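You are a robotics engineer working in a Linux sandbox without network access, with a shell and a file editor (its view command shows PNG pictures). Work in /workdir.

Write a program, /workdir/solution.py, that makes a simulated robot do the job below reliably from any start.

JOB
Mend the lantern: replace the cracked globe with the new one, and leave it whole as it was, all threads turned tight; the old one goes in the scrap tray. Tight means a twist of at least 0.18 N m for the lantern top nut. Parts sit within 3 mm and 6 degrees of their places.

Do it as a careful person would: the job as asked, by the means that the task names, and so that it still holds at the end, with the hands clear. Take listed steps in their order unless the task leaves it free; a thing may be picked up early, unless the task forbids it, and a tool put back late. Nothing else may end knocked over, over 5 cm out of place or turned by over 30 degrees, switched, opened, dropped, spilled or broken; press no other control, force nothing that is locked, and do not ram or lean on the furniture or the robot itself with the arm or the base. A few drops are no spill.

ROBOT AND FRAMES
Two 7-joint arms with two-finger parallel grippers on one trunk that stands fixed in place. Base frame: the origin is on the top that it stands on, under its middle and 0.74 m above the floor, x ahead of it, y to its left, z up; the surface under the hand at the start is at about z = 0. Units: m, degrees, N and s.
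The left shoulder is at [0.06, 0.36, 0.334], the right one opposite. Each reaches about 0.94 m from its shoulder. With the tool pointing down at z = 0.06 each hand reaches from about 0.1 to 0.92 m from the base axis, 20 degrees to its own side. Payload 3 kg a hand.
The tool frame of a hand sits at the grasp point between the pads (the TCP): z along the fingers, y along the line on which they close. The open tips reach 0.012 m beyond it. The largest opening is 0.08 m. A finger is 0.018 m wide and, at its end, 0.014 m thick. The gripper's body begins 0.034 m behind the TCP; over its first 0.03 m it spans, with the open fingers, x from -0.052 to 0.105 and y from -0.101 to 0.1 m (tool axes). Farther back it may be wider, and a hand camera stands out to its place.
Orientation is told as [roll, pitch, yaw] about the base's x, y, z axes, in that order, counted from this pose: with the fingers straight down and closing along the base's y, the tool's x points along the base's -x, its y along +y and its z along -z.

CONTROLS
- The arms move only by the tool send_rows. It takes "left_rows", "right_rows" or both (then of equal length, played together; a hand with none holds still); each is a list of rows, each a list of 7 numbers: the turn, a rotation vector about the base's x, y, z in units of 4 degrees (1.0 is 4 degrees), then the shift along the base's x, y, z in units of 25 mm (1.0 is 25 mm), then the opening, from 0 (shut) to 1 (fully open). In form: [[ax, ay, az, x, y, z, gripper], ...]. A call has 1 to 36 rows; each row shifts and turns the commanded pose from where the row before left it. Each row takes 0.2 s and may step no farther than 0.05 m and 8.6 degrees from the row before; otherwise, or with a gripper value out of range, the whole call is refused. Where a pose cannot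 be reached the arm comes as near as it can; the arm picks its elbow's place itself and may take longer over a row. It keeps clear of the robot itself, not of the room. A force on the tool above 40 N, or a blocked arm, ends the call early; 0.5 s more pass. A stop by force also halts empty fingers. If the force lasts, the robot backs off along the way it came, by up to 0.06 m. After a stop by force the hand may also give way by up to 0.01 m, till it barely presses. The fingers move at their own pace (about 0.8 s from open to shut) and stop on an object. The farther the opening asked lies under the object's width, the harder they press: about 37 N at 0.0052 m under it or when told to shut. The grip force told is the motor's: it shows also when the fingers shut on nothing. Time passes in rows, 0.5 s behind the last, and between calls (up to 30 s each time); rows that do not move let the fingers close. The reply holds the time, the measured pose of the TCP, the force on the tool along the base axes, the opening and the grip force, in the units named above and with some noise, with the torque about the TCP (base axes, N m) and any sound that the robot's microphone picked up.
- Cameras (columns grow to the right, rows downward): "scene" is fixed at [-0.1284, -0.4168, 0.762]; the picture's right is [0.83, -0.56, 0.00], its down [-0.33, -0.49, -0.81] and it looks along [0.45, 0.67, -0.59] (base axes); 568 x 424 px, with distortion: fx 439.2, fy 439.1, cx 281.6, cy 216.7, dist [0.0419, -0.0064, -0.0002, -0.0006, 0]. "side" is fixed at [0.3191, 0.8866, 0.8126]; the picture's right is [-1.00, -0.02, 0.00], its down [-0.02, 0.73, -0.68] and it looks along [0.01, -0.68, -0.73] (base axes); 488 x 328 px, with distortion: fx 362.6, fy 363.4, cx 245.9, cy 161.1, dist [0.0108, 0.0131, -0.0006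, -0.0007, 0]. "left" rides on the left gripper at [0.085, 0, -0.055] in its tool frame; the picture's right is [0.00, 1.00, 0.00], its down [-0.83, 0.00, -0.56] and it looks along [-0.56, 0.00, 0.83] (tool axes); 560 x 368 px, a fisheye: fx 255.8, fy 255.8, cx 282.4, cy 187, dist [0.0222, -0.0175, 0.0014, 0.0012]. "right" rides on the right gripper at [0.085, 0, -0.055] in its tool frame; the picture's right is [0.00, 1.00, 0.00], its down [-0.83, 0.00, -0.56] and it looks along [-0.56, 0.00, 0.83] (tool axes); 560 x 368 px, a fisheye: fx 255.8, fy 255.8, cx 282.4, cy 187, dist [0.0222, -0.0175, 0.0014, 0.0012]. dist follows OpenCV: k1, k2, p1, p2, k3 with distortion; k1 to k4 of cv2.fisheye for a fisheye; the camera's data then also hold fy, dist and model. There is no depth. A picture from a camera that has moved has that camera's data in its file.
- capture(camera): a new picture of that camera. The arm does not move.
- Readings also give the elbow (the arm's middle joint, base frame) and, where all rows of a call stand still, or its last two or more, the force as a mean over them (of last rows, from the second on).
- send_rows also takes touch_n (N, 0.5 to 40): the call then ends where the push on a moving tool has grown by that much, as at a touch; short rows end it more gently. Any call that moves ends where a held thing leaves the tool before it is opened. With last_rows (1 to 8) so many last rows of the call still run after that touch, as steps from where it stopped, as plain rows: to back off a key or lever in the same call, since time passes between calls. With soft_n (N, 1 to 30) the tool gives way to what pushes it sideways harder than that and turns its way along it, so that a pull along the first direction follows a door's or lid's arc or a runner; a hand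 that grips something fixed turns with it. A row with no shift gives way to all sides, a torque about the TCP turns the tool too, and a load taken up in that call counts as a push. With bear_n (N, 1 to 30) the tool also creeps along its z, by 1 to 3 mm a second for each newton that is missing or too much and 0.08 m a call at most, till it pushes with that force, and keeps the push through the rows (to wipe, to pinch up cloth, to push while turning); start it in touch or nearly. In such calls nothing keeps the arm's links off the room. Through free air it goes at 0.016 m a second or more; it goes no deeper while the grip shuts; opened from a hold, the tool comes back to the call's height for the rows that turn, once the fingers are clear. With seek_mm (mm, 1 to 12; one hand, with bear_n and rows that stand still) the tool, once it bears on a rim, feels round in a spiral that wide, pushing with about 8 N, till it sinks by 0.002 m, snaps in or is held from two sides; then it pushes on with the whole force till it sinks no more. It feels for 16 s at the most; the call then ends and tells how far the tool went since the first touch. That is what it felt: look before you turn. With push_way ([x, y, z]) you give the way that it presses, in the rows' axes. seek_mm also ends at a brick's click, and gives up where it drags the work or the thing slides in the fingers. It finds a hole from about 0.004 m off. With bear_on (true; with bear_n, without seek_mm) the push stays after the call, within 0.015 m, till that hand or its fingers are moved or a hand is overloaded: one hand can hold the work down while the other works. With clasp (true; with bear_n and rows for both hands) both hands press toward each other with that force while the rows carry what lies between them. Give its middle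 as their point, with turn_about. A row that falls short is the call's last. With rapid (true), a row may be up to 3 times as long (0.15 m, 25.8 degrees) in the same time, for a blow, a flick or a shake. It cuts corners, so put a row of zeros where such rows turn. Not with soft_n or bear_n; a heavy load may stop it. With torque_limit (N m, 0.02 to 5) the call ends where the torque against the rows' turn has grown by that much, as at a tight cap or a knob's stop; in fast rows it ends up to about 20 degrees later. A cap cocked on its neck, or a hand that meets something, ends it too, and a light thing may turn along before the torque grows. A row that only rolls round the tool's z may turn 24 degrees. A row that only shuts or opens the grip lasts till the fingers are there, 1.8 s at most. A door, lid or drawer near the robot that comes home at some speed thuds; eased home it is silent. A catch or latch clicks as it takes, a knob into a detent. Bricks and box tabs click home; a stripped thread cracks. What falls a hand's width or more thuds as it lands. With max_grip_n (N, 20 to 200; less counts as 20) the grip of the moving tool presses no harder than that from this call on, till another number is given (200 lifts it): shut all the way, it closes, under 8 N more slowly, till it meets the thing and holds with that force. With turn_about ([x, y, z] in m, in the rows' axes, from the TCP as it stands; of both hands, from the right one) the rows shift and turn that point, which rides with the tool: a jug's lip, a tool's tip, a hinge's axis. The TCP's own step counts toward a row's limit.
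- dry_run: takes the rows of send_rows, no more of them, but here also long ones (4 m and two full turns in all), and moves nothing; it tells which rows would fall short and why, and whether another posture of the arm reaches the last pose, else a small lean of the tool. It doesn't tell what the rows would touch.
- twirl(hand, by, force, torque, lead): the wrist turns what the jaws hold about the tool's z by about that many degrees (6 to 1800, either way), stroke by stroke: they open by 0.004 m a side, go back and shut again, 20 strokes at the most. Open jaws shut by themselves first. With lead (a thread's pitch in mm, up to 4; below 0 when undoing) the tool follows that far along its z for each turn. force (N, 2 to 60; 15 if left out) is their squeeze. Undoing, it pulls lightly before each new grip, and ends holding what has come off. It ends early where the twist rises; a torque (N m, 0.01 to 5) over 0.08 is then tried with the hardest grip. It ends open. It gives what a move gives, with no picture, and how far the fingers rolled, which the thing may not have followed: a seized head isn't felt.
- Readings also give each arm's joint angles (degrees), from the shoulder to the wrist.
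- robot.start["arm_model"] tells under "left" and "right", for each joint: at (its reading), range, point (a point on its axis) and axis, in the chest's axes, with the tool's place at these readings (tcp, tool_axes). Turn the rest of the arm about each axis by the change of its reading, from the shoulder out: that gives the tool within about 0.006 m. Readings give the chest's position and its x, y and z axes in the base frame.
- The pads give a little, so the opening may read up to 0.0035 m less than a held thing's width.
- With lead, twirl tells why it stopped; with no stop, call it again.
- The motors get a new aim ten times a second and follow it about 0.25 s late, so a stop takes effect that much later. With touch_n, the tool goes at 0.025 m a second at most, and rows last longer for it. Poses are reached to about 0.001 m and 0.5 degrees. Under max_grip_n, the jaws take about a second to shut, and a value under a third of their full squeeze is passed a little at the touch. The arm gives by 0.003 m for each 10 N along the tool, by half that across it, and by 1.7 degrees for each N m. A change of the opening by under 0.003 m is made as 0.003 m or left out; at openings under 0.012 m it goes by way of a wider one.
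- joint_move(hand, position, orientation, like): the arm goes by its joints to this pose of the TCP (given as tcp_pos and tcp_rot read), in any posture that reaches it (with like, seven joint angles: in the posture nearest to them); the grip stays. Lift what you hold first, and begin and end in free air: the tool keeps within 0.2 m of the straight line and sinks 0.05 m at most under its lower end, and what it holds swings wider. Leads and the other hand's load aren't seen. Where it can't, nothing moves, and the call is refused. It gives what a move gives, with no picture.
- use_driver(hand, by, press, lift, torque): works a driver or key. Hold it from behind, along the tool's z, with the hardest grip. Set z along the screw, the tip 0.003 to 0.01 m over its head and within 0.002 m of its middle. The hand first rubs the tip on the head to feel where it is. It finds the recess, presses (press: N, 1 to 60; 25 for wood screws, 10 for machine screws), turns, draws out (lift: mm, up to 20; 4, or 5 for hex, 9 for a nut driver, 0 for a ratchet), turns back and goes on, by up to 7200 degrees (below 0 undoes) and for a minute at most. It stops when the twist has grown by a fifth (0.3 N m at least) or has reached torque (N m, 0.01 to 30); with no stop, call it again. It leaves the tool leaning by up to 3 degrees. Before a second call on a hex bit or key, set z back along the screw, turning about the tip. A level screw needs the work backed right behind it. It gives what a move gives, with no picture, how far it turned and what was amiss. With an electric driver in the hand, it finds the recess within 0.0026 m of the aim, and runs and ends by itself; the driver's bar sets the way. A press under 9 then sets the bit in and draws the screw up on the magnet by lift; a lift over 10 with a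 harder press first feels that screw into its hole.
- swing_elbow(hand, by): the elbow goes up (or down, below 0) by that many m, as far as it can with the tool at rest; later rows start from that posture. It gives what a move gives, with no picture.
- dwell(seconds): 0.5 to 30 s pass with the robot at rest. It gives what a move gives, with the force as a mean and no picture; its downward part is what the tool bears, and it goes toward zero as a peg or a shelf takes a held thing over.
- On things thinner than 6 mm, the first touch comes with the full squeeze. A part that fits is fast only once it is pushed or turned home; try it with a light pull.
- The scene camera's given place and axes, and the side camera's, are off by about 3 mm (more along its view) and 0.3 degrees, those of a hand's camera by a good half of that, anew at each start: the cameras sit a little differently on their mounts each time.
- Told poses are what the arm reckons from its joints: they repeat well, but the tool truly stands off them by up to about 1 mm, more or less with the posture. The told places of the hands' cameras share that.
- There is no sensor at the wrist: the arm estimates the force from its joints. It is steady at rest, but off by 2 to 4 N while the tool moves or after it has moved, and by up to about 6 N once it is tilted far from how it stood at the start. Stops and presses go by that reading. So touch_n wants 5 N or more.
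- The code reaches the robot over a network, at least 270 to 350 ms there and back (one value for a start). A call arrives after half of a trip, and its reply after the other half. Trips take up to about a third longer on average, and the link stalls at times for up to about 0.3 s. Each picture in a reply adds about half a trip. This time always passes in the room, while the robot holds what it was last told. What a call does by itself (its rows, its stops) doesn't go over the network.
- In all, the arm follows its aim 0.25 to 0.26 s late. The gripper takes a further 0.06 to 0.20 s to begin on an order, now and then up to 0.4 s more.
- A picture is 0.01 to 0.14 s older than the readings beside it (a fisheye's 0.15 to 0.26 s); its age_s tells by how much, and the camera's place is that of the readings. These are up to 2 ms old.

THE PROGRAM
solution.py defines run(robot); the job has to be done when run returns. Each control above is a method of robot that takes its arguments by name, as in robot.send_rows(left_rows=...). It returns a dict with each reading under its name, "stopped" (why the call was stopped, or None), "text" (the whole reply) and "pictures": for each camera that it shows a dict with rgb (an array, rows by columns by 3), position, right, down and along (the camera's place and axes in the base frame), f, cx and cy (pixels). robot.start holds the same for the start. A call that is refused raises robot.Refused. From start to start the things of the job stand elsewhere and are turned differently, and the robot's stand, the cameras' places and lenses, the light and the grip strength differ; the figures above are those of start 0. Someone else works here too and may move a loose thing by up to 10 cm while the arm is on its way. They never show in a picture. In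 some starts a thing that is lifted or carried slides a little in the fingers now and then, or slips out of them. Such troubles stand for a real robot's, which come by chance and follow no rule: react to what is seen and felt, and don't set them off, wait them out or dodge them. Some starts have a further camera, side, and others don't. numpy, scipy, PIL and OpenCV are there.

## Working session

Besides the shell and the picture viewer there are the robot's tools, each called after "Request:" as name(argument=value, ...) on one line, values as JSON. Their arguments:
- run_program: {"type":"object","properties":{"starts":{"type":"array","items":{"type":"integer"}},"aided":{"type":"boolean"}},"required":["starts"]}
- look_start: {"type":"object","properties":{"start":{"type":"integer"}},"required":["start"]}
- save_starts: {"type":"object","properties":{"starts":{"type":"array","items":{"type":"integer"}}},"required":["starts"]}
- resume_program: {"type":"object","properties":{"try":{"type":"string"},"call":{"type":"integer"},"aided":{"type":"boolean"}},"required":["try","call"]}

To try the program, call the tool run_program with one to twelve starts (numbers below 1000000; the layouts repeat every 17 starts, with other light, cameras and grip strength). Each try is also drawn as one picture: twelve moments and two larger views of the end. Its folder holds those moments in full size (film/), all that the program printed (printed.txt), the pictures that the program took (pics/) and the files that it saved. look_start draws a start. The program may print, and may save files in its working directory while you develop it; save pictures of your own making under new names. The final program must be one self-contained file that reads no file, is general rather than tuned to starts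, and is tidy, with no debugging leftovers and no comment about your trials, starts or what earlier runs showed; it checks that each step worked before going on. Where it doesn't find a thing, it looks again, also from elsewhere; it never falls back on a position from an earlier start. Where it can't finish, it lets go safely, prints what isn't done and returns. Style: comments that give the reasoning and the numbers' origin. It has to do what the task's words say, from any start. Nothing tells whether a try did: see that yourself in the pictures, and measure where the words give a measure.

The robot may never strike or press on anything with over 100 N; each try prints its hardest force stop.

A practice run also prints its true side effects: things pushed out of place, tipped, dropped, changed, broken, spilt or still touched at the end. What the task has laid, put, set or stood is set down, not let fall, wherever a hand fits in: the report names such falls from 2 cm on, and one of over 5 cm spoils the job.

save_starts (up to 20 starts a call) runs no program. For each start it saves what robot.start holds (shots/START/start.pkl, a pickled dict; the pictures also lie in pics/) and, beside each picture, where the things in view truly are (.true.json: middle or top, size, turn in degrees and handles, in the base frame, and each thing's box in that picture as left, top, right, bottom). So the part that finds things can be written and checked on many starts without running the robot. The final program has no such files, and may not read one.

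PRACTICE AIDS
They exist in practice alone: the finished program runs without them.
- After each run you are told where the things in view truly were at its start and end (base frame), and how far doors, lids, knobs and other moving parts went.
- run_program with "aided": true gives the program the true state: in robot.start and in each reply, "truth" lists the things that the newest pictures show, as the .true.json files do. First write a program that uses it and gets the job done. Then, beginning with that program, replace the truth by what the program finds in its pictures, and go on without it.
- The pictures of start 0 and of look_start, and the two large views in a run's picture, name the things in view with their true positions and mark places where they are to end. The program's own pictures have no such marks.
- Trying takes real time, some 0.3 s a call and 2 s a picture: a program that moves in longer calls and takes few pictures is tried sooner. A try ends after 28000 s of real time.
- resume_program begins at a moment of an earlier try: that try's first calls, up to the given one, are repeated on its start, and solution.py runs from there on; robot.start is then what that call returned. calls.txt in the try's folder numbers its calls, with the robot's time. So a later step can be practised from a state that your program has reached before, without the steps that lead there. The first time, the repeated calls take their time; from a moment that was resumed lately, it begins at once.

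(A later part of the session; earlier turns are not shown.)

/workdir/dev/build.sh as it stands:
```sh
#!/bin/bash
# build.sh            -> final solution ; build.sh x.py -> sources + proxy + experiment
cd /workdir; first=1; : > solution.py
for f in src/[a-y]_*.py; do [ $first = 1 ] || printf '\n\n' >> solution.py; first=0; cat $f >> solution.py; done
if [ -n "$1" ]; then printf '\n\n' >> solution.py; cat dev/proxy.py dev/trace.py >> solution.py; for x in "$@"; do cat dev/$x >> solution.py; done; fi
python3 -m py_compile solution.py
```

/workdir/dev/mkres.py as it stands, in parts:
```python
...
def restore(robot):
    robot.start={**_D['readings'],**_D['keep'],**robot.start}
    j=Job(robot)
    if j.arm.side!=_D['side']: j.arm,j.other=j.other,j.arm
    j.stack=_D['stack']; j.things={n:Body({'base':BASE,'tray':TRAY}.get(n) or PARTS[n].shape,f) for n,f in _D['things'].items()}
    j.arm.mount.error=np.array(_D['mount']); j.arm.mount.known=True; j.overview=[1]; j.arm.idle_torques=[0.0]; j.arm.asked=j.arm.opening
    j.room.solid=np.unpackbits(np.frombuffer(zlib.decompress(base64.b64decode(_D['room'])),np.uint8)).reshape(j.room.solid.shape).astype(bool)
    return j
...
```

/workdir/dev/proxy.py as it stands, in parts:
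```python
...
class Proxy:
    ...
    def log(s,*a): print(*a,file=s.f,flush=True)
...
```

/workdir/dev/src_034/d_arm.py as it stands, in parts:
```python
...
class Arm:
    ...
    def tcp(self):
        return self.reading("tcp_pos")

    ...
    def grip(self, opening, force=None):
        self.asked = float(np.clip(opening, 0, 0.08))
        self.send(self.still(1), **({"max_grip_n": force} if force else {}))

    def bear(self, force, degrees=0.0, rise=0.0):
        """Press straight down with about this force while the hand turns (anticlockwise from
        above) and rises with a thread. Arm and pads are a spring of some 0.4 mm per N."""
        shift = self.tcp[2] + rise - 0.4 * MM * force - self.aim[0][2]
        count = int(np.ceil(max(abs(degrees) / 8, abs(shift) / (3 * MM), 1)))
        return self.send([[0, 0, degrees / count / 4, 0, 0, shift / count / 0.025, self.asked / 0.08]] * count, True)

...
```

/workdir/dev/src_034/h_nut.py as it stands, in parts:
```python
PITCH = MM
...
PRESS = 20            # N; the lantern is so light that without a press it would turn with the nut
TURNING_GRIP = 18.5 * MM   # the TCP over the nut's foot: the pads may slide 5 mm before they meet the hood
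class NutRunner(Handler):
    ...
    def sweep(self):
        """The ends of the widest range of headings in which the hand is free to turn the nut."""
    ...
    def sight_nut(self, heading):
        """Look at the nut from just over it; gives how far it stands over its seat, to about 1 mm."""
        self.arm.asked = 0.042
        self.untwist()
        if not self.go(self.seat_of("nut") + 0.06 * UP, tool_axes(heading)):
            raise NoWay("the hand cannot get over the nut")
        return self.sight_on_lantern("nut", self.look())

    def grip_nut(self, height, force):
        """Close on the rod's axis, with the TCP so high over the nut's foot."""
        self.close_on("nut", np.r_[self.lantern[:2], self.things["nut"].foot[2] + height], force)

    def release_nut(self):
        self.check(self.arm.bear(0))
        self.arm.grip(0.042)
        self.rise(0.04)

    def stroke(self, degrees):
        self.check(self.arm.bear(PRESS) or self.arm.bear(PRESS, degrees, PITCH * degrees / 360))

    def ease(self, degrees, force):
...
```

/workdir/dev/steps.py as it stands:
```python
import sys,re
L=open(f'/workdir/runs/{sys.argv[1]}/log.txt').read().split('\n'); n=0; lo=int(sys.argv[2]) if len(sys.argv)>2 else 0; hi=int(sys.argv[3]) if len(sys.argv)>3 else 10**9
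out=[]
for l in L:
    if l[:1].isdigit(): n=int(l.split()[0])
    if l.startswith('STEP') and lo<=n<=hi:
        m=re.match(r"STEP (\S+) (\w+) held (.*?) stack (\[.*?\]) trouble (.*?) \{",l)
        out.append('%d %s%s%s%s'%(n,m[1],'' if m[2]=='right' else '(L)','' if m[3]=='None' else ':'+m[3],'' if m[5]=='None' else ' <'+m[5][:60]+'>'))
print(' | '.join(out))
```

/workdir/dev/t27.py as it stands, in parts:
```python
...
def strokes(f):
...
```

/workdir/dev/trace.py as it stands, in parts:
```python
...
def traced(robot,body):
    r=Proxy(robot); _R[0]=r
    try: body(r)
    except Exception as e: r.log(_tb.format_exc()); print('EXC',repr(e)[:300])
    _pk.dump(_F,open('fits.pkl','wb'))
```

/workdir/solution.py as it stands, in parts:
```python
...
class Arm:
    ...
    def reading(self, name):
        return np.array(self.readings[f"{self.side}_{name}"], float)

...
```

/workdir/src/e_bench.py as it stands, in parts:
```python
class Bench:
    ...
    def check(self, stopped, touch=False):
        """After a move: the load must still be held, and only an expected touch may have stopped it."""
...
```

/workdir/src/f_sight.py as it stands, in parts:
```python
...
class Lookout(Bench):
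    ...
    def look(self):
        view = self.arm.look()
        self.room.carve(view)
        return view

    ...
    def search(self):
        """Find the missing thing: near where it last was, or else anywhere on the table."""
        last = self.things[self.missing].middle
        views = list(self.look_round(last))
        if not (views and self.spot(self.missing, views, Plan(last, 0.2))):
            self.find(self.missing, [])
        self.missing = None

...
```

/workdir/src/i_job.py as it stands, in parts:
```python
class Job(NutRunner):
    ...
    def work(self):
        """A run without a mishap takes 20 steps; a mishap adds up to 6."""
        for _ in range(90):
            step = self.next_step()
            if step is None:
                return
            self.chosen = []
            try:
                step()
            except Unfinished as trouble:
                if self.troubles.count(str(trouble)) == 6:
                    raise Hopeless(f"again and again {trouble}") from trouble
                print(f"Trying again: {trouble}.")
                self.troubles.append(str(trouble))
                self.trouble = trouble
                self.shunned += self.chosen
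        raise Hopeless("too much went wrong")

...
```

```bash
cd /workdir; cat > dev/t53.py <<'E'
import glob,re,sys,numpy as np
for d in sorted(glob.glob('/workdir/runs/%s_*'%sys.argv[1])):
    L=open(d+'/log.txt').read().split('\n'); idx=[i for i,l in enumerate(L) if l.startswith('STEP tighten')]
    if not idx: continue
    end=[i for i,l in enumerate(L) if l.startswith('STEP') and i>idx[-1]][0]; strokes=[]; idle=[]; cur=[]; yaws=[]
    for l in L[idx[-1]:end]:
        m=re.search(r"send_rows \w (\d+) (.*?) \[.*?\] \[.*?\] F \[.*?, (\S+)\] Mz (\S+) w (\S+) (\S+)",l)
        if m:
            if float(m[6])<5: idle.append(float(m[4]))
            elif m[1]=='1' and not m[2].strip(): cur.append((float(m[4]),float(m[3])))
        if l.startswith('NUT'): strokes.append(cur); cur=[]; yaws.append(re.findall(r'(?:nut|base) (-?\d+)',l))
    o=np.median(idle)
    print(d[-3:],'off %.2f'%o,*['| '+' '.join('%d'%(100*(t-o)) for t,f in s[-9:])+' F%d'%np.mean([f for t,f in s]) for s in strokes[-2:]],yaws[-3:])
E
python3 dev/t53.py '03[67]'
```

```text
220 off 0.01 | 8 10 -2 21 48 F15 | 38 F14 [['-126', '-141'], ['-152', '-142'], ['-153', '-143']]
225 off -0.15 | -1 -5 0 12 6 17 21 24 43 F18 | 9 6 21 37 F16 [['16', '-60'], ['-26', '-63'], ['-29', '-66']]
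226 off -0.09 | 6 6 20 22 31 31 F21 | 16 3 -10 16 42 F19 [['-26', '21'], ['-62', '18'], ['-71', '12']]
227 off 0.00 | 15 9 20 20 20 -3 14 21 41 F17 | 17 5 -1 20 39 F17 [['48', '-109'], ['14', '-111'], ['10', '-115']]
228 off 0.01 | 16 11 5 19 40 F15 | 28 23 21 F14 [['-114', '-40'], ['-149', '-42'], ['-149', '-42']]
229 off -0.06 | 18 24 33 16 12 3 -1 29 38 F14 | -23 26 25 9 -10 0 -4 33 52 F12 [['49', '-155'], ['-1', '-158'], ['-10', '-166']]
230 off 0.01 | 4 -2 3 -1 9 0 21 28 33 F17 | 30 24 8 -7 16 35 38 F14 [['-57', '-133'], ['-111', '-134'], ['-120', '-141']]
231 off 0.14 | 0 -2 9 21 3 9 25 9 48 F17 | 30 35 F16 [['-95', '-73'], ['-149', '-77'], ['-155', '-78']]
232 off 0.11 | -2 20 21 11 19 27 41 F13 | 0 43 F14 [['-25', '-47'], ['-59', '-50'], ['-60', '-50']]
233 off 0.01 | 0 -4 0 -2 2 11 15 32 33 F18 | 29 29 22 7 5 -5 18 36 27 F17 [['133', '-142'], ['51', '-143'], ['43', '-147']]
t96 off -0.11 | 14 22 17 19 34 F14 | 42 F15 [['-26', '-48'], ['-48', '-49'], ['-53', '-50']]
223 off 0.04 | 20 3 13 1 1 9 27 36 F18 | 10 10 13 30 41 F17 [['-85', '-152'], ['-127', '-152'], ['-135', '-153']]
234 off 0.00 | -3 -1 6 6 10 16 17 23 36 F16 | -10 21 32 10 -4 -5 23 32 F13 [['-121', '-92'], ['171', '-93'], ['165', '-96']]
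235 off 0.02 | 24 26 17 25 F16 | 26 15 16 22 30 38 F17 [['-134', '-105'], ['-172', '-105'], ['177', '-108']]
236 off 0.04 | 3 10 18 13 22 35 F16 | 31 49 F15 [['51', '-134'], ['26', '-135'], ['25', '-136']]
237 off 0.02 | 12 17 5 -3 -4 9 12 31 41 F15 | 37 28 F13 [['-61', '-131'], ['-156', '-134'], ['-157', '-135']]
238 off -0.09 | -3 0 -14 8 24 26 41 F15 | -13 25 27 23 F14 [['86', '-3'], ['52', '-5'], ['49', '-6']]
239 off -0.03 | 16 10 12 20 30 14 2 26 38 F16 | 30 30 F13 [['76', '-39'], ['38', '-42'], ['36', '-44']]
240 off 0.01 | 0 13 8 13 25 37 F14 | 41 F11 [['-121', '-146'], ['-144', '-147'], ['-148', '-150']]
241 off 0.05 | 10 18 28 22 15 12 15 21 43 F15 | 30 29 F13 [['-37', '-56'], ['-81', '-61'], ['-82', '-61']]
242 off 0.04 | 24 16 27 6 5 -3 16 32 30 F16 | 24 20 6 22 33 30 F16 [['41', '-60'], ['4', '-61'], ['1', '-62']]
243 off -0.03 | 1 -13 -11 1 11 18 19 37 F16 | 16 4 29 32 F15 [['19', '29'], ['-21', '28'], ['-29', '28']]
244 off -0.09 | 0 25 24 28 F14 | 35 23 F15 [['168', '-111'], ['155', '-112'], ['148', '-115']]
```

```bash
cd /workdir; python3 dev/steps.py 037_start235 | fold -w 200; grep -l -i "undo\|loose" dev/e*.py; ls /workdir; ls runs | cut -c1-3 | uniq | tr '\n' ' '; grep -m2 -h "STEP inspect" runs/037_start235/log.txt | cut -c1-400
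```

```text
0 survey(L) | 24 calibrate | 60 find_new_globe | 60 take_nut_off | 325 put_aside:nut | 343 pick | 354 put_aside:hood | 369 pick | 380 put_aside:ring | 397 pick | 410 scrap:old globe | 425 pick | 452 p
ut_aside:new globe | 464 pick | 477 seat:new globe | 489 pick | 500 seat:ring | 518 pick | 529 seat:hood | 543 pick | 554 seat:nut | 568 tighten | 818 inspect | 832 None
dev/e13.py
dev/e9.py
__pycache__
dev
pics
runs
shots
solution.py
src
start0
002 003 004 005 006 007 008 009 010 011 012 013 014 015 016 018 019 020 021 022 023 024 025 026 027 028 029 030 031 032 033 034 035 036 037 STEP inspect right held None stack ['new globe', 'ring', 'hood', 'nut'] trouble None {'base': [242.8, 151.7, 0.1], 'tray': [225.0, -210.0, 0.0], 'old globe': [225.6, -210.0, 4.1], 'new globe': [242.8, 151.7, 77.1], 'ring': [242.8, 151.7, 141.1], 'hood': [242.8, 151.7, 162.1], 'nut': [242.5, 151.4, 187.3]}
```

```bash
cd /workdir; python3 dev/mkres.py 037_start235 818; cat > dev/x_tq.py <<'E'
def body(robot):
    j=restore(robot); a=j.arm; first,last=j.sweep(); mid=(first+last)/2
    def rel():
        a.look(); T=robot.truth; return (T['lantern top nut']['yaw']-T['gas lantern base']['yaw']+180)%360-180,T['gas lantern base']['yaw']
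    for rep,(sign,n) in enumerate([(1,26),(-1,34),(1,30),(-1,34)]):
        j.sight_nut(mid-30*sign); j.grip_nut(TURNING_GRIP,200); j.check(a.bear(25)); out=[rel()]
        for i in range(n):
            if a.tcp[2]<j.things['nut'].foot[2]+TURNING_GRIP-0.0035: a.bear(0); a.grip(0.032); j.grip_nut(TURNING_GRIP,200); a.bear(25); out.append('regrip')
            a.bear(25,2.5*sign); out.append((round(100*a.torque),*rel()))
        print(sign,'idle %.2f'%np.median(a.idle_torques),out); j.release_nut()
def run(robot):
    traced(robot,body)
E
dev/build.sh x_state.py x_tq.py
```

```text
['new globe', 'ring', 'hood', 'nut'] {'base': [0.24280000000000002, 0.1517, 0.0001], 'tray': [0.225, -0.21, 0.0], 'old globe': [0.2256, -0.21, 0.0040999999999999995], 'new globe': [0.24280000000000002, 0.1517, 0.0771], 'ring': [0.24280000000000002, 0.1517, 0.1411], 'hood': [0.24280000000000002, 0.1517, 0.1621], 'nut': [0.2425, 0.1514, 0.18730000000000002]}
```

Request:
resume_program(try="037_start235", call=818, aided=true)

```text
start 235: the program ran to its end; ended at 1536 s after 301 calls; force stops 0; side effects: none; picture: runs/038_start235/film.png
truly, at the start (base frame, m): gas lantern base middle [0.236, 0.13, 0.099], turned -114.0 degrees; new globe middle [0.267, 0.216, 0.035], turned -122.0 degrees; vent ring middle [0.236, 0.13, 0.152], turned -114.0 degrees; lantern hood middle [0.236, 0.13, 0.174], turned -114.0 degrees; lantern top nut middle [0.236, 0.13, 0.193], turned -114.0 degrees; cracked globe middle [0.236, 0.13, 0.112], turned -114.0 degrees; scrap tray top [0.22, -0.21, 0.004], turned -90.0 degrees; leaflet middle [0.516, 0.277, 0.133], turned -98.0 degrees
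truly, at the end (base frame, m): gas lantern base middle [0.246, 0.157, 0.099], turned -114.0 degrees; new globe middle [0.245, 0.158, 0.112], turned 131.0 degrees; vent ring middle [0.246, 0.157, 0.151], turned -114.0 degrees; lantern hood middle [0.246, 0.157, 0.174], turned -119.0 degrees; lantern top nut middle [0.246, 0.157, 0.193], turned 170.0 degrees; cracked globe middle [0.225, -0.212, 0.039], turned -53.0 degrees; scrap tray top [0.22, -0.21, 0.004], turned -90.0 degrees; leaflet middle [0.516, 0.277, 0.133], turned -98.0 degrees; scrap tray middle [0.22, -0.21, 0.015], turned -90.0 degrees
(-42, -69.0, -108.0), (-33, -67.0, -108.0), (-28, -64.0, -108.0), (-23, -63.0, -107.0), (-21, -60.0, -107.0), (-33, -58.0, -107.0), (-27, -55.0, -107.0), (-28, -52.0, -107.0), (-27, -50.0, -107.0), (-25, -47.0, -107.0), (-25, -45.0, -107.0), (-27, -42.0, -107.0), (-25, -39.0, -107.0), (-24, -37.0, -107.0), (-26, -35.0, -107.0), (-16, -32.0, -107.0)]
-1 idle 0.10 [(-32.0, -107.0), (0, -35.0, -107.0), (-1, -38.0, -107.0), (-1, -41.0, -107.0), (8, -44.0, -107.0), (9, -46.0, -107.0), (6, -48.0, -108.0), (12, -50.0, -108.0), (16, -53.0, -108.0), (17, -55.0, -108.0), (19, -58.0, -108.0), (15, -59.0, -109.0), (24, -62.0, -109.0), (27, -64.0, -109.0), (27, -66.0, -110.0), (29, -68.0, -110.0), (40, -70.0, -110.0), (38, -72.0, -110.0), (41, -75.0, -110.0), (46, -76.0, -111.0), (42, -78.0, -111.0), (43, -79.0, -111.0), (46, -81.0, -111.0), (41, -81.0, -111.0), (34, -82.0, -111.0), (30, -81.0, -112.0), (32, -81.0, -112.0), (22, -81.0, -112.0), (30, -81.0, -112.0), (17, -81.0, -112.0), (25, -81.0, -112.0), (12, -81.0, -112.0), (7, -81.0, -112.0), (-2, -81.0, -112.0), (4, -81.0, -112.0)]
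1 idle 0.09 [(-81.0, -112.0), (5, -81.0, -112.0), (11, -81.0, -112.0), (-5, -81.0, -112.0), (-26, -81.0, -112.0), (-45, -81.0, -112.0), (-51, -80.0, -112.0), (-45, -78.0, -112.0), (-33, -76.0, -112.0), (-31, -73.0, -112.0), (-26, -70.0, -112.0), (-16, -68.0, -112.0), (-13, -67.0, -111.0), (-18, -64.0, -111.0), (-19, -61.0, -111.0), (-8, -59.0, -111.0), (-7, -56.0, -111.0), (-3, -53.0, -111.0), (-6, -51.0, -111.0), (-6, -48.0, -111.0), (-2, -45.0, -111.0), (1, -43.0, -111.0), (2, -40.0, -111.0), (-4, -37.0, -111.0), (-9, -36.0, -111.0), (-3, -33.0, -111.0), (0, -30.0, -111.0), (-1, -28.0, -111.0), (-3, -25.0, -111.0), (1, -22.0, -111.0), (-2, -20.0, -111.0)]
-1 idle 0.08 [(-20.0, -111.0), (-3, -23.0, -111.0), (-5, -26.0, -111.0), (-12, -28.0, -111.0), (-10, -31.0, -111.0), (-8, -33.0, -111.0), (-4, -36.0, -111.0), (-1, -38.0, -111.0), (0, -41.0, -111.0), (5, -43.0, -111.0), (3, -46.0, -111.0), (11, -48.0, -111.0), (14, -51.0, -111.0), (15, -53.0, -111.0), (9, -56.0, -111.0), (18, -58.0, -112.0), (18, -60.0, -112.0), (20, -62.0, -112.0), (24, -65.0, -112.0), (29, -67.0, -112.0), (37, -69.0, -112.0), (38, -70.0, -113.0), (37, -73.0, -113.0), (42, -74.0, -113.0), (38, -74.0, -113.0), (39, -74.0, -113.0), (38, -75.0, -113.0), (33, -75.0, -113.0), (22, -75.0, -113.0), (18, -75.0, -113.0), (17, -75.0, -113.0), (11, -75.0, -113.0), (25, -75.0, -113.0), (34, -75.0, -113.0), (47, -76.0, -113.0)]
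```

```bash
cd /workdir; head -c 700 runs/038_start235/printed.txt; echo; python3 - <<'E'
import ast,numpy as np
P=[]
for l in open('/workdir/runs/038_start235/printed.txt'):
    if l.startswith('-1'):
        d=[x for x in ast.literal_eval(l[l.index('['):]) if x!='regrip']
        P+=[(b[1],b[0]) for a,b in zip(d[1:],d[2:]) if b[1]<a[1]]
P=np.array(P); m=P[:,0]<-40; k=np.polyfit(P[m,0],P[m,1]/100,1)
print('slope',k[0],'twist at -75:',np.polyval(k,-75),' angle of 0.18:',(0.18-k[1])/k[0])
E
grep -c -i "crack" runs/03[2-8]_*/log.txt | grep -v ':0'; grep -h -o "heard: [a-z ,]*" runs/03[2-8]_*/log.txt | sort | uniq -c
```

```text
1 idle 0.10 [(-75.0, -108.0), (-13, -75.0, -108.0), (-21, -75.0, -108.0), (-15, -75.0, -108.0), (-7, -75.0, -108.0), (-11, -75.0, -108.0), (-5, -75.0, -108.0), (-20, -75.0, -108.0), (-37, -75.0, -108.0), (-46, -74.0, -108.0), (-38, -71.0, -108.0), (-42, -69.0, -108.0), (-33, -67.0, -108.0), (-28, -64.0, -108.0), (-23, -63.0, -107.0), (-21, -60.0, -107.0), (-33, -58.0, -107.0), (-27, -55.0, -107.0), (-28, -52.0, -107.0), (-27, -50.0, -107.0), (-25, -47.0, -107.0), (-25, -45.0, -107.0), (-27, -42.0, -107.0), (-25, -39.0, -107.0), (-24, -37.0, -107.0), (-26, -35.0, -107.0), (-16, -32.0, -107.0)]
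-1 idle 0.10 [(-32.0, -107.0), (0, -35.0, -107.0), (-1, -38.0, -107.0), (-1, -41.0, -107.0), (8, -44
slope -0.011381995966289698 twist at -75: 0.3909282035583084  angle of 0.18: -56.46825880249659
      4 heard: thud 
```

```bash
cd /workdir; for r in 236 238 239 244; do grep -B3 "passed its limit" runs/037_start$r/log.txt | grep '^[0-9]' | sed -E 's/send_rows //; s/\(right hand\).*limit//; s/\(the readings.*//' | cut -c1-200; echo; done; cat > dev/t54.py <<'E'
import glob,re,ast,numpy as np
R=[]
for d in sorted(glob.glob('/workdir/runs/03[2-7]_*')):
    L=[l for l in open(d+'/log.txt') if re.match(r'\d+ t[\d.]+ send_rows',l)]
    for a,b,c in zip(L,L[1:],L[2:]):
        if 'max_grip_n' in a and re.search(r'send_rows \w [234]  ',b) and re.search(r' w 0.02[3-6]',b):
            F=ast.literal_eval(re.search(r'F (\[.*?\])',b)[1]); q=ast.literal_eval(re.search(r' q (\[.*?\])',b)[1])
            pa,pb=(np.array(ast.literal_eval(re.search(r'\[[^\]]*\]',x)[0])) for x in (a,b))
            R.append((abs(q[1]),abs(q[2]),F[2],np.hypot(F[0],F[1]),1e3*np.linalg.norm((pb-pa)[:2]),'passed its' in c))
R=np.array(R,float)
for lo,hi in((0,5),(5,10),(10,20),(20,90)):
    for l3,h3 in((0,30),(30,60),(60,180)):
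        m=(R[:,0]>=lo)&(R[:,0]<hi)&(R[:,1]>=l3)&(R[:,1]<h3)
        if m.any(): print('q2',lo,hi,'q3',l3,h3,'n',m.sum(),'Fz %.0f max %.0f'%(R[m,2].mean(),R[m,2].max()),'Fxy %.1f'%R[m,3].mean(),'drag %.1f'%R[m,4].mean(),'stops',int(R[m,5].sum()))
E
python3 dev/t54.py
```

```text
249 t411.6 r 8 {'touch_n': 8} [0.2677, 0.0781, 0.2112] [0.0, 0.3, -25.3] F [0.7, 0.5, 1.8] Mz 0.11 w 0.0421 0.1 q [-10, -1, 75, 139, 2, 42, 88] 
250 t413.0 r 1 {'max_grip_n': 200} [0.268, 0.0786, 0.2115] [0.1, 0.3, -25.4] F [1.7, 2.1, 1.7] Mz -0.02 w 0.0242 38.0 q [-10, -1, 75, 139, 2, 42, 88] 
251 t414.5 r 3  [0.2686, 0.0801, 0.2115] [-0.2, 0.3, -25.3] F [-5.0, -10.7, 32.1] Mz 0.04 w 0.0242 37.5 q [-10, 0, 75, 138, 1, 42, 89] 
252 t417.3 r 32  [0.2692, 0.0822, 0.2122] [-0.1, 0.2, 39.6] F [-2.5, -2.3, 5.0] Mz 0.09 w 0.0242 38.2 q [-18, 2, 83, 138, -3, 42, 27] stopped in row 10  at 41 N 

94 t113.3 r 1  [0.33, 0.1872, 0.2062] [0.1, -0.2, 22.6] F [1.9, -8.0, 17.2] Mz -0.24 w 0.024 32.0 q [60, 19, 4, 113, -2, 48, 42] 
95 t114.3 r 1  [0.3304, 0.1865, 0.2064] [0.1, -0.4, 29.5] F [1.5, -7.4, 17.4] Mz -0.28 w 0.024 32.0 q [59, 19, 5, 113, -2, 48, 36] 
96 t115.3 r 1  [0.3305, 0.1871, 0.2066] [-0.1, -0.3, 36.5] F [1.1, -8.6, 16.5] Mz -0.23 w 0.024 32.5 q [58, 19, 6, 113, -3, 48, 29] 
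97 t116.3 r 1  [0.3308, 0.1862, 0.2063] [0.0, -0.3, 36.3] F [0.0, -3.7, 1.5] Mz -0.11 w 0.024 31.9 q [58, 19, 6, 113, -3, 48, 29] stopped in row 1  at 40 N 

76 t91.3 r 1  [0.2789, 0.0785, 0.206] [0.1, -0.2, -12.6] F [-2.9, -3.7, 22.3] Mz 0.05 w 0.0244 34.9 q [22, 1, 42, 138, -1, 41, 77] 
77 t92.3 r 1  [0.2791, 0.0785, 0.2061] [0.1, 0.0, -5.9] F [-0.2, -3.9, 20.2] Mz -0.14 w 0.0241 34.9 q [22, 1, 42, 138, -1, 41, 70] 
78 t93.3 r 1  [0.279, 0.0787, 0.206] [0.0, -0.3, 0.8] F [-3.9, -4.4, 21.1] Mz -0.28 w 0.0241 34.8 q [22, 1, 42, 138, -2, 41, 64] 
79 t94.4 r 1  [0.2785, 0.0787, 0.2061] [0.0, -0.3, 1.6] F [0.5, 1.2, 1.0] Mz -0.01 w 0.0241 35.3 q [22, 1, 42, 138, -2, 41, 63] stopped in row 1  at 45 N 

132 t184.2 r 8 {'touch_n': 8} [0.1985, 0.0972, 0.2078] [0.1, 0.0, -16.9] F [-0.9, -1.0, 0.2] Mz 0.01 w 0.0421 0.2 q [-3, -5, 76, 140, 7, 41, 85] 
133 t185.4 r 1 {'max_grip_n': 200} [0.1985, 0.0974, 0.2079] [0.1, 0.0, -16.8] F [-0.9, 0.0, 0.2] Mz -0.01 w 0.024 35.0 q [-3, -5, 76, 140, 7, 41, 85] 
134 t186.8 r 3  [0.1988, 0.0994, 0.2083] [-0.2, 0.0, -16.8] F [-4.5, -13.7, 35.2] Mz 0.04 w 0.024 34.7 q [-4, -3, 78, 140, 5, 41, 86] 
135 t188.0 r 32  [0.1992, 0.0998, 0.2085] [-0.5, 0.1, -14.6] F [-1.9, -4.1, 3.1] Mz -0.04 w 0.024 35.1 q [-5, -3, 78, 139, 4, 42, 85] stopped in row 2  at 41 N 

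q2 0 5 q3 0 30 n 388 Fz 16 max 22 Fxy 6.0 drag 0.5 stops 1
q2 0 5 q3 30 60 n 158 Fz 18 max 25 Fxy 6.0 drag 0.5 stops 0
q2 0 5 q3 60 180 n 70 Fz 20 max 35 Fxy 7.0 drag 0.9 stops 4
q2 5 10 q3 0 30 n 115 Fz 17 max 21 Fxy 6.0 drag 0.5 stops 0
q2 5 10 q3 30 60 n 90 Fz 18 max 23 Fxy 6.2 drag 0.4 stops 0
q2 5 10 q3 60 180 n 26 Fz 18 max 29 Fxy 6.4 drag 0.9 stops 0
q2 10 20 q3 0 30 n 177 Fz 15 max 21 Fxy 5.6 drag 0.4 stops 0
q2 10 20 q3 30 60 n 86 Fz 17 max 23 Fxy 5.8 drag 0.5 stops 0
q2 10 20 q3 60 180 n 36 Fz 19 max 28 Fxy 6.2 drag 0.6 stops 0
q2 20 90 q3 0 30 n 204 Fz 15 max 19 Fxy 6.3 drag 0.3 stops 0
q2 20 90 q3 30 60 n 7 Fz 17 max 18 Fxy 6.1 drag 0.2 stops 0
q2 20 90 q3 60 180 n 16 Fz 16 max 18 Fxy 3.2 drag 0.7 stops 0
```

```bash
cd /workdir; cp -r src dev/src_037; python3 - <<'E'
def sub(f,a,b):
    s=open(f).read(); assert s.count(a)==1,(f,a,s.count(a)); open(f,'w').write(s.replace(a,b))
sub('src/h_nut.py','''        self.check(self.arm.bear(PRESS) or self.arm.bear(PRESS, degrees, PITCH * degrees / 360))
''','''        """One long turn of the running nut. With its upper arm upright the arm may press harder
        than reckoned; what it overshoots by, beyond the reading's 4 N of error, is first taken off."""
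        self.check(self.arm.bear(PRESS))
        excess = np.clip(self.arm.reading("force")[2] - PRESS - 4, 0, PRESS / 2)
        if excess:
            self.check(self.arm.bear(PRESS - excess))
        self.check(self.arm.bear(PRESS - excess, degrees, PITCH * degrees / 360))
''')
sub('src/i_job.py','"""A run without a mishap takes 20 steps; a mishap adds up to 6."""','"""The job is some 20 steps long, and a mishap adds up to 6."""')
E
python3 dev/lint.py; dev/build.sh; wc -l solution.py; grep -n -i -E "trial|start [0-9]|earlier|debug|truth|open\(|pickle|showed|\brun(s)?\b" solution.py
```

```text
1752 solution.py
433:    that run the right way. Gives that share and the body there, as a start for a fit."""
474:        # A pale line: bright against both sides, in whichever direction it runs.
1035:ON_ROD = [0.3 * MM, 0.3 * MM, 4 * MM, 0, 0, 0]   # for a part whose hole runs up and down the rod
1587:        """Run the nut down, in long strokes while it is over 2 mm from its seat, until two strokes
1605:            raise Unfinished("the nut does not run down to its seat")
1746:def run(robot):
```

Request:
run_program(starts=[1000,1001,1002,1003,1004,1005,1006,1007,1008,1009,1010,1011])

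```text
start 1000: the program ran to its end; ended at 1384 s after 868 calls; force stops 0; side effects: none; picture: runs/039_start1000/film.png
truly, at the start (base frame, m): gas lantern base middle [0.236, 0.13, 0.099], turned -114.0 degrees; new globe middle [0.267, 0.216, 0.035], turned -122.0 degrees; vent ring middle [0.236, 0.13, 0.152], turned -114.0 degrees; lantern hood middle [0.236, 0.13, 0.174], turned -114.0 degrees; lantern top nut middle [0.236, 0.13, 0.193], turned -114.0 degrees; cracked globe middle [0.236, 0.13, 0.112], turned -114.0 degrees; scrap tray top [0.22, -0.21, 0.004], turned -90.0 degrees; leaflet middle [0.516, 0.277, 0.133], turned -98.0 degrees
truly, at the end (base frame, m): gas lantern base middle [0.245, 0.132, 0.099], turned -120.0 degrees; new globe middle [0.245, 0.131, 0.112], turned -129.0 degrees; vent ring middle [0.245, 0.132, 0.151], turned -119.0 degrees; lantern hood middle [0.245, 0.131, 0.174], turned -118.0 degrees; lantern top nut middle [0.245, 0.132, 0.193], turned -134.0 degrees; cracked globe middle [0.233, -0.182, 0.039], turned -125.0 degrees; scrap tray top [0.22, -0.21, 0.004], turned -90.0 degrees; leaflet middle [0.516, 0.277, 0.133], turned -98.0 degrees; scrap tray middle [0.22, -0.21, 0.015], turned -90.0 degrees
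Trying again: the nut slipped out of the fingers.
The nut is tight: it stood a twist of 0.28 and then of 0.22 N m.
Trying again: the old globe is not where it was.
Done: the lantern is whole with the new globe, and the old globe is in the tray.

start 1001: the program ran to its end; ended at 1025 s after 681 calls; force stops 0; side effects: none; picture: runs/039_start1001/film.png
truly, at the start (base frame, m): gas lantern base middle [0.268, 0.079, 0.099], turned -134.0 degrees; new globe middle [0.382, 0.15, 0.035], turned -93.0 degrees; vent ring middle [0.268, 0.079, 0.152], turned -134.0 degrees; lantern hood middle [0.268, 0.079, 0.174], turned -134.0 degrees; lantern top nut middle [0.268, 0.079, 0.193], turned -134.0 degrees; cracked globe middle [0.268, 0.079, 0.112], turned -134.0 degrees; scrap tray top [0.316, -0.192, 0.004], turned -92.0 degrees; leaflet middle [0.651, 0.211, 0.133], turned -98.0 degrees
truly, at the end (base frame, m): gas lantern base middle [0.278, 0.084, 0.099], turned -125.0 degrees; new globe middle [0.279, 0.084, 0.112], turned -145.0 degrees; vent ring middle [0.425, -0.081, 0.011], turned 154.0 degrees; lantern hood middle [0.559, -0.175, 0.013], turned -167.0 degrees; lantern top nut middle [0.418, -0.016, 0.007], turned -120.0 degrees; cracked globe middle [0.319, -0.194, 0.039], turned -155.0 degrees; scrap tray top [0.316, -0.192, 0.004], turned -92.0 degrees; scrap tray middle [0.316, -0.192, 0.015], turned -92.0 degrees; leaflet middle [0.651, 0.211, 0.133], turned -98.0 degrees
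Trying again: the new globe is not where it was.
Trying again: the ring slipped out of the fingers.
Trying again: the ring is not where it was.
Trying again: the ring is not where it was.
Trying again: the ring is not where it was.
Trying again: the ring is not where it was.
Trying again: the ring is not where it was.
Trying again: the ring is not where it was.
Not done, as again and again the ring is not where it was: the ring is not on the lantern; the hood is not on the lantern; the nut is not on the lantern; the nut is not tight.

start 1002: the program ran to its end; ended at 1200 s after 789 calls; force stops 1, the hardest at 40 N; side effects: none; picture: runs/039_start1002/film.png
truly, at the start (base frame, m): gas lantern base middle [0.319, 0.116, 0.099], turned -140.0 degrees; new globe middle [0.41, 0.208, 0.035], turned -98.0 degrees; vent ring middle [0.319, 0.116, 0.152], turned -140.0 degrees; lantern hood middle [0.319, 0.116, 0.174], turned -140.0 degrees; lantern top nut middle [0.319, 0.116, 0.193], turned -140.0 degrees; cracked globe middle [0.319, 0.116, 0.112], turned -140.0 degrees; scrap tray top [0.32, -0.21, 0.004], turned -90.0 degrees; leaflet middle [0.666, 0.193, 0.133], turned -92.0 degrees; scrap tray middle [0.32, -0.21, 0.015], turned -90.0 degrees
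truly, at the end (base frame, m): gas lantern base middle [0.326, 0.133, 0.099], turned -133.0 degrees; new globe middle [0.325, 0.134, 0.112], turned -120.0 degrees; vent ring middle [0.325, 0.133, 0.151], turned -146.0 degrees; lantern hood middle [0.326, 0.133, 0.174], turned -134.0 degrees; lantern top nut middle [0.326, 0.133, 0.193], turned 53.0 degrees; cracked globe middle [0.319, -0.208, 0.039], turned -153.0 degrees; scrap tray top [0.32, -0.21, 0.004], turned -90.0 degrees; leaflet middle [0.666, 0.193, 0.133], turned -92.0 degrees
Trying again: the hand was stopped: the force on the tool passed its limit at 40 N (the readings are from after the stop).
Trying again: the hood slipped out of the fingers.
The nut is tight: it stood a twist of 0.23 and then of 0.30 N m.
Done: the lantern is whole with the new globe, and the old globe is in the tray.

start 1003: the program ran to its end; ended at 1203 s after 781 calls; force stops 1, the hardest at 40 N; side effects: none; picture: runs/039_start1003/film.png
truly, at the start (base frame, m): gas lantern base middle [0.329, 0.187, 0.099], turned -11.0 degrees; new globe middle [0.209, 0.178, 0.035], turned -62.0 degrees; lantern hood middle [0.329, 0.187, 0.174], turned -11.0 degrees; lantern top nut middle [0.329, 0.187, 0.193], turned -11.0 degrees; cracked globe middle [0.329, 0.187, 0.112], turned -11.0 degrees; scrap tray top [0.27, -0.06, 0.004], turned -90.0 degrees; leaflet middle [0.567, 0.426, 0.133], turned -78.0 degrees; scrap tray middle [0.27, -0.06, 0.015], turned -90.0 degrees
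truly, at the end (base frame, m): gas lantern base middle [0.326, 0.189, 0.099], turned -13.0 degrees; new globe middle [0.326, 0.189, 0.112], turned -79.0 degrees; lantern hood middle [0.326, 0.189, 0.174], turned -18.0 degrees; lantern top nut middle [0.326, 0.189, 0.193], turned 61.0 degrees; cracked globe middle [0.27, -0.062, 0.039], turned -17.0 degrees; scrap tray top [0.27, -0.06, 0.004], turned -90.0 degrees; scrap tray middle [0.27, -0.06, 0.015], turned -90.0 degrees; leaflet middle [0.567, 0.426, 0.133], turned -78.0 degrees
Trying again: the new globe is not where it was.
Trying again: the hand was stopped: the force on the tool passed its limit at 40 N (the readings are from after the stop).
The nut is tight: it stood a twist of 0.24 and then of 0.32 N m.
Done: the lantern is whole with the new globe, and the old globe is in the tray.

start 1004: the program ran to its end; ended at 1145 s after 765 calls; force stops 0; side effects: none; picture: runs/039_start1004/film.png
truly, at the start (base frame, m): gas lantern base middle [0.278, 0.079, 0.099], turned -42.0 degrees; new globe middle [0.123, 0.197, 0.035], turned -84.0 degrees; lantern hood middle [0.278, 0.079, 0.174], turned -42.0 degrees; lantern top nut middle [0.278, 0.079, 0.193], turned -42.0 degrees; cracked globe middle [0.278, 0.079, 0.112], turned -42.0 degrees; scrap tray top [0.27, -0.16, 0.004], turned -90.0 degrees; leaflet middle [0.607, 0.33, 0.133], turned -87.0 degrees
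truly, at the end (base frame, m): gas lantern base middle [0.282, 0.078, 0.099], turned -43.0 degrees; new globe middle [0.282, 0.079, 0.112], turned -106.0 degrees; lantern hood middle [0.282, 0.078, 0.174], turned -39.0 degrees; lantern top nut middle [0.282, 0.078, 0.193], turned -62.0 degrees; cracked globe middle [0.268, -0.158, 0.039], turned 1.0 degrees; scrap tray top [0.27, -0.16, 0.004], turned -90.0 degrees; scrap tray middle [0.27, -0.16, 0.015], turned -90.0 degrees
The nut is tight: it stood a twist of 0.33 and then of 0.65 N m.
Done: the lantern is whole with the new globe, and the old globe is in the tray.

start 1005: the program ran to its end; ended at 1242 s after 778 calls; force stops 0; side effects: none; picture: runs/039_start1005/film.png
truly, at the start (base frame, m): gas lantern base middle [0.207, 0.118, 0.099], turned -153.0 degrees; new globe middle [0.336, 0.104, 0.035], turned -125.0 degrees; lantern hood middle [0.207, 0.118, 0.174], turned -153.0 degrees; lantern top nut middle [0.207, 0.118, 0.193], turned -153.0 degrees; cracked globe middle [0.207, 0.118, 0.112], turned -153.0 degrees; scrap tray top [0.336, -0.091, 0.004], turned -63.0 degrees; leaflet middle [0.596, 0.244, 0.133], turned -94.0 degrees
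truly, at the end (base frame, m): gas lantern base middle [0.211, 0.13, 0.099], turned -142.0 degrees; new globe middle [0.211, 0.131, 0.112], turned -158.0 degrees; lantern hood middle [0.212, 0.13, 0.174], turned -141.0 degrees; lantern top nut middle [0.211, 0.13, 0.193], turned -128.0 degrees; cracked globe middle [0.336, -0.093, 0.039], turned 175.0 degrees; scrap tray top [0.336, -0.091, 0.004], turned -63.0 degrees; scrap tray middle [0.336, -0.091, 0.015], turned -63.0 degrees; leaflet middle [0.596, 0.244, 0.133], turned -94.0 degrees
The nut is tight: it stood a twist of 0.30 and then of 0.29 N m.
Done: the lantern is whole with the new globe, and the old globe is in the tray.

start 1006: the program ran to its end; ended at 1114 s after 751 calls; force stops 0; side effects: none; picture: runs/039_start1006/film.png
truly, at the start (base frame, m): gas lantern base middle [0.378, 0.156, 0.099], turned -60.0 degrees; new globe middle [0.214, 0.275, 0.035], turned -71.0 degrees; lantern hood middle [0.378, 0.156, 0.174], turned -60.0 degrees; lantern top nut middle [0.378, 0.156, 0.193], turned -60.0 degrees; cracked globe middle [0.378, 0.156, 0.112], turned -60.0 degrees; scrap tray top [0.27, -0.06, 0.004], turned -90.0 degrees; leaflet middle [0.595, 0.45, 0.133], turned -95.0 degrees
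truly, at the end (base frame, m): gas lantern base middle [0.385, 0.177, 0.099], turned -64.0 degrees; new globe middle [0.385, 0.177, 0.112], turned 34.0 degrees; lantern hood middle [0.384, 0.178, 0.174], turned -65.0 degrees; lantern top nut middle [0.385, 0.177, 0.193], turned -54.0 degrees; cracked globe middle [0.271, -0.061, 0.039], turned -56.0 degrees; scrap tray top [0.27, -0.06, 0.004], turned -90.0 degrees; scrap tray middle [0.27, -0.06, 0.015], turned -90.0 degrees; leaflet middle [0.595, 0.45, 0.133], turned -95.0 degrees
The nut is tight: it stood a twist of 0.26 and then of 0.33 N m.
Done: the lantern is whole with the new globe, and the old globe is in the tray.

start 1007: the program ran to its end; ended at 1384 s after 898 calls; force stops 1, the hardest at 40 N; side effects: none; picture: runs/039_start1007/film.png
truly, at the start (base frame, m): gas lantern base middle [0.275, 0.11, 0.099], turned -62.0 degrees; new globe middle [0.218, 0.18, 0.035], turned -88.0 degrees; lantern hood middle [0.275, 0.11, 0.174], turned -62.0 degrees; lantern top nut middle [0.275, 0.11, 0.193], turned -62.0 degrees; cracked globe middle [0.275, 0.11, 0.112], turned -62.0 degrees; scrap tray top [0.27, -0.16, 0.004], turned -90.0 degrees; leaflet middle [0.562, 0.245, 0.133], turned -77.0 degrees
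truly, at the end (base frame, m): gas lantern base middle [0.283, 0.123, 0.099], turned -74.0 degrees; new globe middle [0.283, 0.123, 0.112], turned -37.0 degrees; lantern hood middle [0.283, 0.123, 0.174], turned -71.0 degrees; lantern top nut middle [0.283, 0.123, 0.193], turned -37.0 degrees; cracked globe middle [0.268, -0.165, 0.039], turned -65.0 degrees; scrap tray top [0.27, -0.16, 0.004], turned -90.0 degrees; leaflet middle [0.562, 0.245, 0.133], turned -77.0 degrees; scrap tray middle [0.27, -0.16, 0.015], turned -90.0 degrees
The nut is tight: it stood a twist of 0.28 and then of 0.32 N m.
Done: the lantern is whole with the new globe, and the old globe is in the tray.

start 1008: the program ran to its end; ended at 1332 s after 910 calls; force stops 0; side effects: none; picture: runs/039_start1008/film.png
truly, at the start (base frame, m): gas lantern base middle [0.548, 0.17, 0.099], turned 25.0 degrees; new globe middle [0.406, 0.009, 0.035], turned 64.0 degrees; vent ring middle [0.548, 0.17, 0.152], turned 25.0 degrees; lantern hood middle [0.548, 0.17, 0.174], turned 25.0 degrees; lantern top nut middle [0.548, 0.17, 0.193], turned 25.0 degrees; cracked globe middle [0.548, 0.17, 0.112], turned 25.0 degrees; scrap tray top [0.38, 0.31, 0.004], turned 90.0 degrees; scrap tray middle [0.38, 0.31, 0.015], turned 90.0 degrees
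truly, at the end (base frame, m): gas lantern base middle [0.561, 0.17, 0.099], turned 41.0 degrees; new globe middle [0.561, 0.17, 0.112], turned 87.0 degrees; vent ring middle [0.561, 0.17, 0.151], turned 62.0 degrees; lantern hood middle [0.562, 0.17, 0.174], turned 47.0 degrees; lantern top nut middle [0.561, 0.17, 0.193], turned -87.0 degrees; cracked globe middle [0.382, 0.299, 0.039], turned 62.0 degrees; scrap tray top [0.38, 0.31, 0.004], turned 90.0 degrees; scrap tray middle [0.38, 0.31, 0.015], turned 90.0 degrees
Trying again: the right hand finds no clear way to [0.38 0.3  0.06].
Trying again: the hood is not where it was.
The nut is tight: it stood a twist of 0.29 and then of 0.38 N m.
Done: the lantern is whole with the new globe, and the old globe is in the tray.

start 1009: the program ran to its end; ended at 1166 s after 761 calls; force stops 0; side effects: none; picture: runs/039_start1009/film.png
truly, at the start (base frame, m): gas lantern base middle [0.197, 0.097, 0.099], turned -111.0 degrees; new globe middle [0.283, 0.17, 0.035], turned -72.0 degrees; lantern hood middle [0.197, 0.097, 0.174], turned -111.0 degrees; lantern top nut middle [0.197, 0.097, 0.193], turned -111.0 degrees; cracked globe middle [0.197, 0.097, 0.112], turned -111.0 degrees; scrap tray top [0.32, -0.11, 0.004], turned -90.0 degrees; leaflet middle [0.61, 0.366, 0.133], turned -100.0 degrees; scrap tray middle [0.32, -0.11, 0.015], turned -90.0 degrees
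truly, at the end (base frame, m): gas lantern base middle [0.209, 0.113, 0.099], turned -99.0 degrees; new globe middle [0.209, 0.112, 0.112], turned -124.0 degrees; lantern hood middle [0.208, 0.112, 0.174], turned -80.0 degrees; lantern top nut middle [0.209, 0.113, 0.193], turned -103.0 degrees; cracked globe middle [0.318, -0.113, 0.039], turned -110.0 degrees; scrap tray top [0.32, -0.11, 0.004], turned -90.0 degrees; scrap tray middle [0.32, -0.11, 0.015], turned -90.0 degrees
Trying again: the new globe is not where it was.
The nut is tight: it stood a twist of 0.31 and then of 0.28 N m.
Done: the lantern is whole with the new globe, and the old globe is in the tray.

start 1010: the program ran to its end; ended at 1176 s after 722 calls; force stops 0; side effects: none; picture: runs/039_start1010/film.png
truly, at the start (base frame, m): gas lantern base middle [0.3, 0.071, 0.099], turned -43.0 degrees; new globe middle [0.272, 0.202, 0.035], turned -60.0 degrees; lantern hood middle [0.3, 0.071, 0.174], turned -43.0 degrees; lantern top nut middle [0.3, 0.071, 0.193], turned -43.0 degrees; cracked globe middle [0.3, 0.071, 0.112], turned -43.0 degrees; scrap tray top [0.27, -0.16, 0.004], turned -90.0 degrees; leaflet middle [0.529, 0.246, 0.133], turned -89.0 degrees
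truly, at the end (base frame, m): gas lantern base middle [0.312, 0.077, 0.099], turned -38.0 degrees; new globe middle [0.312, 0.077, 0.112], turned -74.0 degrees; vent ring middle [0.312, 0.077, 0.151], turned 97.0 degrees; lantern hood middle [0.312, 0.076, 0.174], turned -34.0 degrees; lantern top nut middle [0.312, 0.077, 0.193], turned -56.0 degrees; cracked globe middle [0.269, -0.163, 0.039], turned -82.0 degrees; scrap tray top [0.27, -0.16, 0.004], turned -90.0 degrees; leaflet middle [0.529, 0.246, 0.133], turned -89.0 degrees; scrap tray middle [0.27, -0.16, 0.015], turned -90.0 degrees
The nut is tight: it stood a twist of 0.26 and then of 0.31 N m.
Done: the lantern is whole with the new globe, and the old globe is in the tray.

start 1011: the program ran to its end; ended at 1085 s after 755 calls; force stops 1, the hardest at 40 N; side effects: none; picture: runs/039_start1011/film.png
truly, at the start (base frame, m): gas lantern base middle [0.269, 0.07, 0.099], turned -158.0 degrees; new globe middle [0.436, 0.154, 0.035], turned -110.0 degrees; vent ring middle [0.269, 0.07, 0.152], turned -158.0 degrees; lantern hood middle [0.269, 0.07, 0.174], turned -158.0 degrees; lantern top nut middle [0.269, 0.07, 0.193], turned -158.0 degrees; cracked globe middle [0.269, 0.07, 0.112], turned -158.0 degrees; scrap tray top [0.32, -0.21, 0.004], turned -90.0 degrees; leaflet middle [0.63, 0.301, 0.133], turned -101.0 degrees
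truly, at the end (base frame, m): gas lantern base middle [0.285, 0.078, 0.099], turned -158.0 degrees; new globe middle [0.286, 0.078, 0.112], turned -95.0 degrees; vent ring middle [0.286, 0.078, 0.151], turned -148.0 degrees; lantern hood middle [0.286, 0.078, 0.174], turned -162.0 degrees; lantern top nut middle [0.285, 0.078, 0.193], turned -137.0 degrees; cracked globe middle [0.32, -0.209, 0.039], turned -138.0 degrees; scrap tray top [0.32, -0.21, 0.004], turned -90.0 degrees; scrap tray middle [0.32, -0.21, 0.015], turned -90.0 degrees
Trying again: the hand was stopped: the force on the tool passed its limit at 40 N (the readings are from after the stop).
Trying again: the ring is not where it was.
The nut is tight: it stood a twist of 0.28 and then of 0.34 N m.
Done: the lantern is whole with the new globe, and the old globe is in the tray.
```

```bash
cd /workdir; cp solution.py dev/final_039.py; cp -r src dev/src_039; ls runs/039_start1001 runs/039_start1001/pics | head -20; ls runs/039_start1001/pics | tail -12; grep -n -i "stop\|left the" runs/039_start1001/calls.txt | head; grep -i -h "stop" runs/039_start1007/calls.txt | head -3
```

```text
runs/039_start1001:
calls.txt
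film
film.png
pics
printed.txt
solution.py

runs/039_start1001/pics:
000_left.json
000_left.png
000_right.json
000_right.png
000_scene.json
000_scene.png
000_side.json
000_side.png
005_left.json
005_left.png
014_right.json
700_right.json
700_right.png
708_right.json
708_right.png
715_right.json
715_right.png
723_right.json
723_right.png
727_right.json
727_right.png
734_right.json
734_right.png
```

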